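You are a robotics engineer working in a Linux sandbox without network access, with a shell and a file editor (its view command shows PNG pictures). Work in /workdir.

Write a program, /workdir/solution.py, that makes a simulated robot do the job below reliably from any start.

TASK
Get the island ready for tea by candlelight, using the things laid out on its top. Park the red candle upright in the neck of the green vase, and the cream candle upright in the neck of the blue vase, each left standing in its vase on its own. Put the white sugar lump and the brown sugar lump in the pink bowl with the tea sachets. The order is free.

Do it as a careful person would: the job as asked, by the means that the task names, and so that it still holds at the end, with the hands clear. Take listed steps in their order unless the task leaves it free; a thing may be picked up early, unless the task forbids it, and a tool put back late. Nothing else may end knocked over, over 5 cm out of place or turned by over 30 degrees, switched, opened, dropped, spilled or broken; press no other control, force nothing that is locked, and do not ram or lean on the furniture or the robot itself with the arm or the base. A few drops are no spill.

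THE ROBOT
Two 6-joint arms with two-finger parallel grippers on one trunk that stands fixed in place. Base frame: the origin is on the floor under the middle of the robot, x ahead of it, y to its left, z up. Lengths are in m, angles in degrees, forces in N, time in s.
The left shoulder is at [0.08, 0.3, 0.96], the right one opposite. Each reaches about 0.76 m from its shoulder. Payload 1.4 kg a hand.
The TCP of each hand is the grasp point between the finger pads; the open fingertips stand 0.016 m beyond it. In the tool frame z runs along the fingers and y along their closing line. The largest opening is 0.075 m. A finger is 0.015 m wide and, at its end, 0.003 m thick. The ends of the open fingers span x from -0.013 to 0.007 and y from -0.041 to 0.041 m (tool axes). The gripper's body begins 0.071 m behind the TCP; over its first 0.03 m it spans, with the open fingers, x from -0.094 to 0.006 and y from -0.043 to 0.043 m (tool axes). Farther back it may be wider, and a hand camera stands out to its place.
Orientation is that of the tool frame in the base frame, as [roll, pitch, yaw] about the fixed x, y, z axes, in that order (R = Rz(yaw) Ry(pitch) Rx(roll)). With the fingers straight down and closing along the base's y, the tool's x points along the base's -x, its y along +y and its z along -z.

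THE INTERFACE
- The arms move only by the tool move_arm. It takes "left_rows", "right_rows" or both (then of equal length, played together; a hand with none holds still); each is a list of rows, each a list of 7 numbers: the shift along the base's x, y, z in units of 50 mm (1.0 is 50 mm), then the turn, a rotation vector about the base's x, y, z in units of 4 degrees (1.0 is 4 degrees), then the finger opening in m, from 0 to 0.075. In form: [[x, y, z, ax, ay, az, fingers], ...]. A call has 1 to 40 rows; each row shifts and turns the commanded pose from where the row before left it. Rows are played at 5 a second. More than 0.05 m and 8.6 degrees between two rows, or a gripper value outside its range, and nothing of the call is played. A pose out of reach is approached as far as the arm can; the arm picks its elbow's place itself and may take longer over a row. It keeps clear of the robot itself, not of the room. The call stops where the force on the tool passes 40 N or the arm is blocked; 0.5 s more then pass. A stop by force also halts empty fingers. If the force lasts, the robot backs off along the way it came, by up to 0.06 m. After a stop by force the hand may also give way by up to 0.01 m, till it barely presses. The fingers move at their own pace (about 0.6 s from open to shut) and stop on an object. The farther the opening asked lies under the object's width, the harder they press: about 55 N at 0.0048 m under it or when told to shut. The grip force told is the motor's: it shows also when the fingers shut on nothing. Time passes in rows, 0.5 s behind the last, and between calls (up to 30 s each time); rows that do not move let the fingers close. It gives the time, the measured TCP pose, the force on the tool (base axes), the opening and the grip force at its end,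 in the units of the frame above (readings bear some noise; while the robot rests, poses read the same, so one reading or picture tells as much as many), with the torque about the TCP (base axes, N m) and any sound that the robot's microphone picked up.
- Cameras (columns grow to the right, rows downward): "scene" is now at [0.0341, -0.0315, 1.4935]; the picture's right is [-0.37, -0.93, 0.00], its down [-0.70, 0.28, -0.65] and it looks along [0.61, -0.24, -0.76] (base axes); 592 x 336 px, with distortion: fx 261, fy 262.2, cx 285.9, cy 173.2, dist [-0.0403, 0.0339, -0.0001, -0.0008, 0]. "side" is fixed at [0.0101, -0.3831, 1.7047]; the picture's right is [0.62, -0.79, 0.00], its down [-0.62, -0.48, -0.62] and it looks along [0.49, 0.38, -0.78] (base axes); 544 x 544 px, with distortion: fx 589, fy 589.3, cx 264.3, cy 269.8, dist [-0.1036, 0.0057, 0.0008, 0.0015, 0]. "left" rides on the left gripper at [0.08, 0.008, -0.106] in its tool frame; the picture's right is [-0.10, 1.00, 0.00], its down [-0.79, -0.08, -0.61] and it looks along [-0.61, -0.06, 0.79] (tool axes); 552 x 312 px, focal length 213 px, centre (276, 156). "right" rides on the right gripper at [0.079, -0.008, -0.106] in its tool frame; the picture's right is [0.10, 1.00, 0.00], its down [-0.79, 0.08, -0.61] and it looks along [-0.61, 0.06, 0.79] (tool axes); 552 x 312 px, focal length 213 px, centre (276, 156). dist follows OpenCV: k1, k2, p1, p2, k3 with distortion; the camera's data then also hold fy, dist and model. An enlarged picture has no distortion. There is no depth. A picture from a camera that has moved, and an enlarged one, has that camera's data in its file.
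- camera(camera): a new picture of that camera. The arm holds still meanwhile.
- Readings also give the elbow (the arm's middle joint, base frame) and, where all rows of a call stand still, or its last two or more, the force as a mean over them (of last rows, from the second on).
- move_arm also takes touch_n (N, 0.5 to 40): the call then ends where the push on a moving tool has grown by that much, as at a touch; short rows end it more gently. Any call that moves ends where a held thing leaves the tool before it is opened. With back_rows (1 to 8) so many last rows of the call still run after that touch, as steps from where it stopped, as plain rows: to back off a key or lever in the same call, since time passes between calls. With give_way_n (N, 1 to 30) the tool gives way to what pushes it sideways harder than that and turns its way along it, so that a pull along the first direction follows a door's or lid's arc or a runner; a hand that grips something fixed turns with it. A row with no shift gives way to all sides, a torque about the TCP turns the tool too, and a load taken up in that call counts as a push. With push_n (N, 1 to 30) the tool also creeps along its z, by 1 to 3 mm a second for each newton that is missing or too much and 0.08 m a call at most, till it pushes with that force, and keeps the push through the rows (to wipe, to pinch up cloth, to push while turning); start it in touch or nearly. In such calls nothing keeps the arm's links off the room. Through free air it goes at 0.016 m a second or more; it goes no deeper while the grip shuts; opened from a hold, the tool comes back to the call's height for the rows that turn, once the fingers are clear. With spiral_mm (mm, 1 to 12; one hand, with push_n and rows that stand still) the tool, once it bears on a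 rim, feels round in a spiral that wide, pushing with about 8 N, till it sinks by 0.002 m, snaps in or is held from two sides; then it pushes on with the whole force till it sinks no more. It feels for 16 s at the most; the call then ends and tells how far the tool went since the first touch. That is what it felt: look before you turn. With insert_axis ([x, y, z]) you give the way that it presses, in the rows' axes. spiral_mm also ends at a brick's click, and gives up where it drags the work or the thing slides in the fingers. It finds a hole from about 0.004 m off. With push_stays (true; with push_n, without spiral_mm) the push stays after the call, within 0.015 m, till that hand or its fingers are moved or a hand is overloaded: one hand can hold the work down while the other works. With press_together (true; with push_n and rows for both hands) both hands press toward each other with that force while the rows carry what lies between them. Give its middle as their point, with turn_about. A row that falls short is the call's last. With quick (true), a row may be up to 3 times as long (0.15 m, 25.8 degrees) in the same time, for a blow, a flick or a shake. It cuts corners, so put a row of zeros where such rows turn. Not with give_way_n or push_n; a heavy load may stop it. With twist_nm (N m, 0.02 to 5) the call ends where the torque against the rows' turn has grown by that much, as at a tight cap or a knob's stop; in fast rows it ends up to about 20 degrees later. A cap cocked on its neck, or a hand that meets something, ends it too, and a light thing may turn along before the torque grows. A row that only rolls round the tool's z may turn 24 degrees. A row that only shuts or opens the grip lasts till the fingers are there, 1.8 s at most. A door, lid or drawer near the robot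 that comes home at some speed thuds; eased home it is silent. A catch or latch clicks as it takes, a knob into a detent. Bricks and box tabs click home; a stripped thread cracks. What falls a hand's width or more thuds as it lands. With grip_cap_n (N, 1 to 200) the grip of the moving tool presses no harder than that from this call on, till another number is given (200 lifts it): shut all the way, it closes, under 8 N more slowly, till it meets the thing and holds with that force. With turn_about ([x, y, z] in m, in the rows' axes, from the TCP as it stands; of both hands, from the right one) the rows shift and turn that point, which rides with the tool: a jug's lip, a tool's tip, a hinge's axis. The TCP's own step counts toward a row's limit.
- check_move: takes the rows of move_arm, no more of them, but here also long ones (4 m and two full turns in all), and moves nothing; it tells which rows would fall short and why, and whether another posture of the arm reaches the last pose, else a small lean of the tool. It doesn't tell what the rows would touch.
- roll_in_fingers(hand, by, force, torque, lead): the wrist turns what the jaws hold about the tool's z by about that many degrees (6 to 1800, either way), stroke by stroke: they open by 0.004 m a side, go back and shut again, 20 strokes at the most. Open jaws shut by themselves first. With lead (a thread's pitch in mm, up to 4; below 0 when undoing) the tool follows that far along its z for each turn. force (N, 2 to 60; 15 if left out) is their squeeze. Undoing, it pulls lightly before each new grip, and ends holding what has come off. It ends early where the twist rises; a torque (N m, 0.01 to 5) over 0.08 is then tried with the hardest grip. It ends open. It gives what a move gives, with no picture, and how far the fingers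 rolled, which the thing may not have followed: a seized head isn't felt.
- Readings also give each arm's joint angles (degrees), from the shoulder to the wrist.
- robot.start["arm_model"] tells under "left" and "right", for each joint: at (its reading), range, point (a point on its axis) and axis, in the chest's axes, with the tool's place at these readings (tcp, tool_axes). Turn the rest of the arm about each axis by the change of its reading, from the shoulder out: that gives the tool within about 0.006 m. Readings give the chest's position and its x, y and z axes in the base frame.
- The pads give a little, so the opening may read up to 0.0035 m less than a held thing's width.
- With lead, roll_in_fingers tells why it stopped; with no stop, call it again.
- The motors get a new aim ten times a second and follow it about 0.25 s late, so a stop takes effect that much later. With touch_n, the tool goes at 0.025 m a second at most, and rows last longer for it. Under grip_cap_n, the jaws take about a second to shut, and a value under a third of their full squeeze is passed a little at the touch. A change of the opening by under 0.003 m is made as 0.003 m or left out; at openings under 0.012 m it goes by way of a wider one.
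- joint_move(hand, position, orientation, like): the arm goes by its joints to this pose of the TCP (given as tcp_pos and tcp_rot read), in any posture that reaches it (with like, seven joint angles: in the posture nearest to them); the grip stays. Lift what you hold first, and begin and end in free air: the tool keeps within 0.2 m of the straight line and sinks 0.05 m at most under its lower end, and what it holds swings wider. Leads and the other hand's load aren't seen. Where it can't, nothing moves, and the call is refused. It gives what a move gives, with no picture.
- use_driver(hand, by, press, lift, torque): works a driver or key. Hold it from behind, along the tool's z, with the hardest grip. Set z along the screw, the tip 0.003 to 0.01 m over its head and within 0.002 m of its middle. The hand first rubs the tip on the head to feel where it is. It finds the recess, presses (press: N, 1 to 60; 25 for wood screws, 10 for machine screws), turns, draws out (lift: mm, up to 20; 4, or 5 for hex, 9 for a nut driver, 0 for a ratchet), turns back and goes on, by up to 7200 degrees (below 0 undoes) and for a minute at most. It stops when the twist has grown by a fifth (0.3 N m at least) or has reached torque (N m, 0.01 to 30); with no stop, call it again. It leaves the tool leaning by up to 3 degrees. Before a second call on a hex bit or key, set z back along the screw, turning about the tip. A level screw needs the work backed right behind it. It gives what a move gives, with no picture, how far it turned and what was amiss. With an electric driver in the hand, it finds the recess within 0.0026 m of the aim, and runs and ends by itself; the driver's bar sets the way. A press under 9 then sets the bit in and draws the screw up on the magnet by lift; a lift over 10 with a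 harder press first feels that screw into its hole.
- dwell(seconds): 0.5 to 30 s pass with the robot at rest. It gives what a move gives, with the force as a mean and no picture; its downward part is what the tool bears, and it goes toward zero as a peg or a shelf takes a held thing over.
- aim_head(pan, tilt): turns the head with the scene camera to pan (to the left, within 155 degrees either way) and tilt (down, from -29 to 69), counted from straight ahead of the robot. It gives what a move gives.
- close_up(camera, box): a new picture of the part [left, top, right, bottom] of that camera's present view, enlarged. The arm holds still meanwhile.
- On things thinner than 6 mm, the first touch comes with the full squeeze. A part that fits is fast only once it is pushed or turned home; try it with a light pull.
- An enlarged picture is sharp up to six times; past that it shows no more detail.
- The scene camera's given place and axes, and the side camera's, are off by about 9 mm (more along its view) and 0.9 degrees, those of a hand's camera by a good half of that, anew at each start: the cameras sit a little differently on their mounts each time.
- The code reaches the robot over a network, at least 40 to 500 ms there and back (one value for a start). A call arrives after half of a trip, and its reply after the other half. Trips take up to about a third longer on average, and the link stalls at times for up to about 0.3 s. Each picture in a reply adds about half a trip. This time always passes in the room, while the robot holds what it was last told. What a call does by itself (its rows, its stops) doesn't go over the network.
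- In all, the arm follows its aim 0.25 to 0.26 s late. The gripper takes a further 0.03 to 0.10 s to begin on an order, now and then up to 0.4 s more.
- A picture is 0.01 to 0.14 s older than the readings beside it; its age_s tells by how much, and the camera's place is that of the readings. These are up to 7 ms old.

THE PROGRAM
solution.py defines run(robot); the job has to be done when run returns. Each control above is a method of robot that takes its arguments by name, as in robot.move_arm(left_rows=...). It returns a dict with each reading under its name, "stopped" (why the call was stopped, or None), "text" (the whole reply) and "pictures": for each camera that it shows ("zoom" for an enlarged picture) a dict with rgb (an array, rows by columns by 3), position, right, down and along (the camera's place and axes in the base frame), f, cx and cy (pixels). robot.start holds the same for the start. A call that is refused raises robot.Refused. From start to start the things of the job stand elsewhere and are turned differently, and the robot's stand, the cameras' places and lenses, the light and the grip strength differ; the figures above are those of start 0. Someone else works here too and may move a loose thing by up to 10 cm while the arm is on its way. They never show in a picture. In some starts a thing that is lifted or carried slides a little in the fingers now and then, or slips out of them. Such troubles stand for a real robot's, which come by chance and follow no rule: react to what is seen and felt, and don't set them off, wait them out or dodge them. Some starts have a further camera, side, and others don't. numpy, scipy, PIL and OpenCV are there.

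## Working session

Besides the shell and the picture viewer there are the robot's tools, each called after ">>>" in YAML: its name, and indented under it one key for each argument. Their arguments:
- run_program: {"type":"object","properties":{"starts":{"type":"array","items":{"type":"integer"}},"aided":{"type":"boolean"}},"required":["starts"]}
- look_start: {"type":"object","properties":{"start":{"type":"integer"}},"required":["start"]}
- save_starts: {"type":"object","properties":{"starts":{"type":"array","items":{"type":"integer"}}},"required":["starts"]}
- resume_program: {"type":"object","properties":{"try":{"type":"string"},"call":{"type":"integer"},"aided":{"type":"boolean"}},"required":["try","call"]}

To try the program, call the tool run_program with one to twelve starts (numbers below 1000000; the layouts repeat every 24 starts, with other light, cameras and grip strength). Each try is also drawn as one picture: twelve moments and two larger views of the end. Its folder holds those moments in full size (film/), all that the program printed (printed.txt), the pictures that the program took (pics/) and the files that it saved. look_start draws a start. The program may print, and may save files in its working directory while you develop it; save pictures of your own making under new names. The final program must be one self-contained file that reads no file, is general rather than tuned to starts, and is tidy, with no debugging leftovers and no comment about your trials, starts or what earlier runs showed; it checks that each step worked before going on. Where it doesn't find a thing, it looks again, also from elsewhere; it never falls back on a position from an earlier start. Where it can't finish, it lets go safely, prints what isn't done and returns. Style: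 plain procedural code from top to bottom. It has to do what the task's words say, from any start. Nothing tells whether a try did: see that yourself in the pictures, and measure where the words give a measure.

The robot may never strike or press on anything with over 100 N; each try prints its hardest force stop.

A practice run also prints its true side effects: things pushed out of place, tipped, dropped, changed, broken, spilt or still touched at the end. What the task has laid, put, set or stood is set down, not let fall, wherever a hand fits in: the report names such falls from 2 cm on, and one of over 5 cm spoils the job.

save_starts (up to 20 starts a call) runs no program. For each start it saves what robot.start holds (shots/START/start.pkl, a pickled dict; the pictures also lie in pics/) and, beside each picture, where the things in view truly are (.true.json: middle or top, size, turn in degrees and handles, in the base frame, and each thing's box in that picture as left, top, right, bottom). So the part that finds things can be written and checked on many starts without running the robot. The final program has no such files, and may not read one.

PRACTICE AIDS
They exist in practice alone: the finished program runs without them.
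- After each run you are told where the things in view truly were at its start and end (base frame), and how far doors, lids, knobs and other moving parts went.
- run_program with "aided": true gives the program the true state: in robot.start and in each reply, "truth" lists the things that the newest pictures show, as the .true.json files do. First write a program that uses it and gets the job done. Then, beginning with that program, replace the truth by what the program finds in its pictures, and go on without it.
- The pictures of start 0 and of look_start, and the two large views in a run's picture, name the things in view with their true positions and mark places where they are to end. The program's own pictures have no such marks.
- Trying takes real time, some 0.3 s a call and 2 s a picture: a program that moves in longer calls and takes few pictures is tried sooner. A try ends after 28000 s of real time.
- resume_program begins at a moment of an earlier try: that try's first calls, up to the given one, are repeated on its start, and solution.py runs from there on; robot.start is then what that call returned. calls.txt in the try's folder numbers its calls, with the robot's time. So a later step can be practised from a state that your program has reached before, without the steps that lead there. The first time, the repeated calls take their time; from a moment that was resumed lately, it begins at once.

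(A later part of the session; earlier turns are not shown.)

```bash
cd /workdir && python3 - <<'EOF'
import glob,cv2,numpy as np
ims=[]
for d in sorted(glob.glob('runs/035_start*')):
    ps=sorted(glob.glob(d+'/pics/*zoom*.png'))
    im=cv2.imread(ps[-1]); im=cv2.resize(im,(444,252)); cv2.putText(im,d[-3:],(5,20),0,.7,(0,255,255),2); ims.append(im)
cv2.imwrite('/tmp/m.png',np.vstack([np.hstack(ims[k:k+3]) for k in range(0,12,3)]))
EOF
grep -c "slipped" runs/03[45]_start*/printed.txt | grep -v ":0"; grep -l "not done" runs/03[45]_start*/printed.txt; md5sum solution.py main.py runs/035_start767/solution.py
```

```text
runs/034_start720/printed.txt:2
runs/034_start727/printed.txt:1
runs/035_start758/printed.txt:1
runs/035_start767/printed.txt:2
a33adef0cf027a5d2657791a27fbd8f1  solution.py
a33adef0cf027a5d2657791a27fbd8f1  main.py
a33adef0cf027a5d2657791a27fbd8f1  runs/035_start767/solution.py
```

View /tmp/m.png

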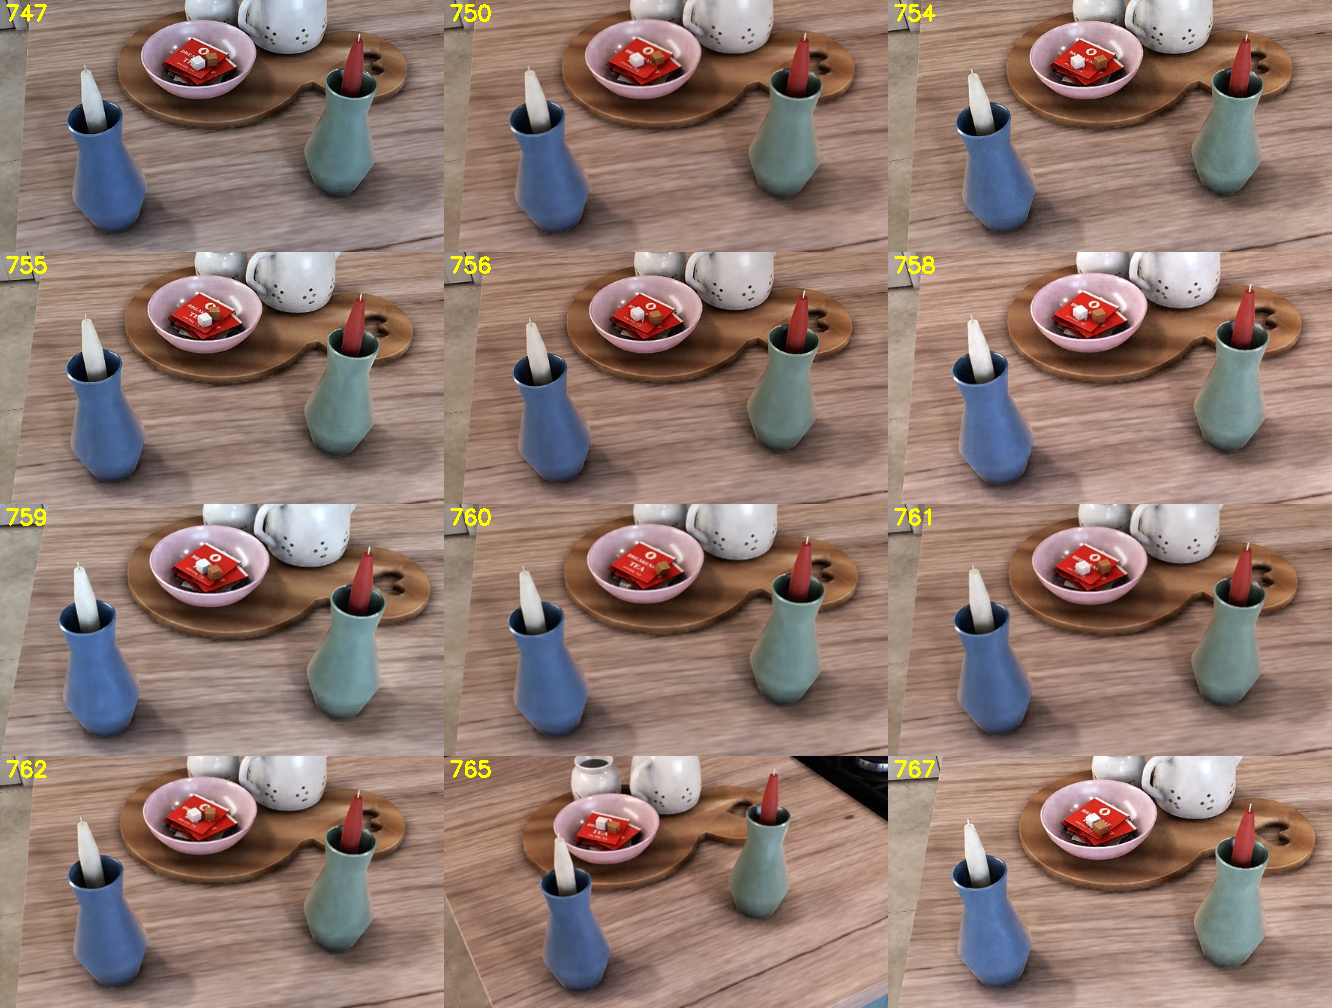

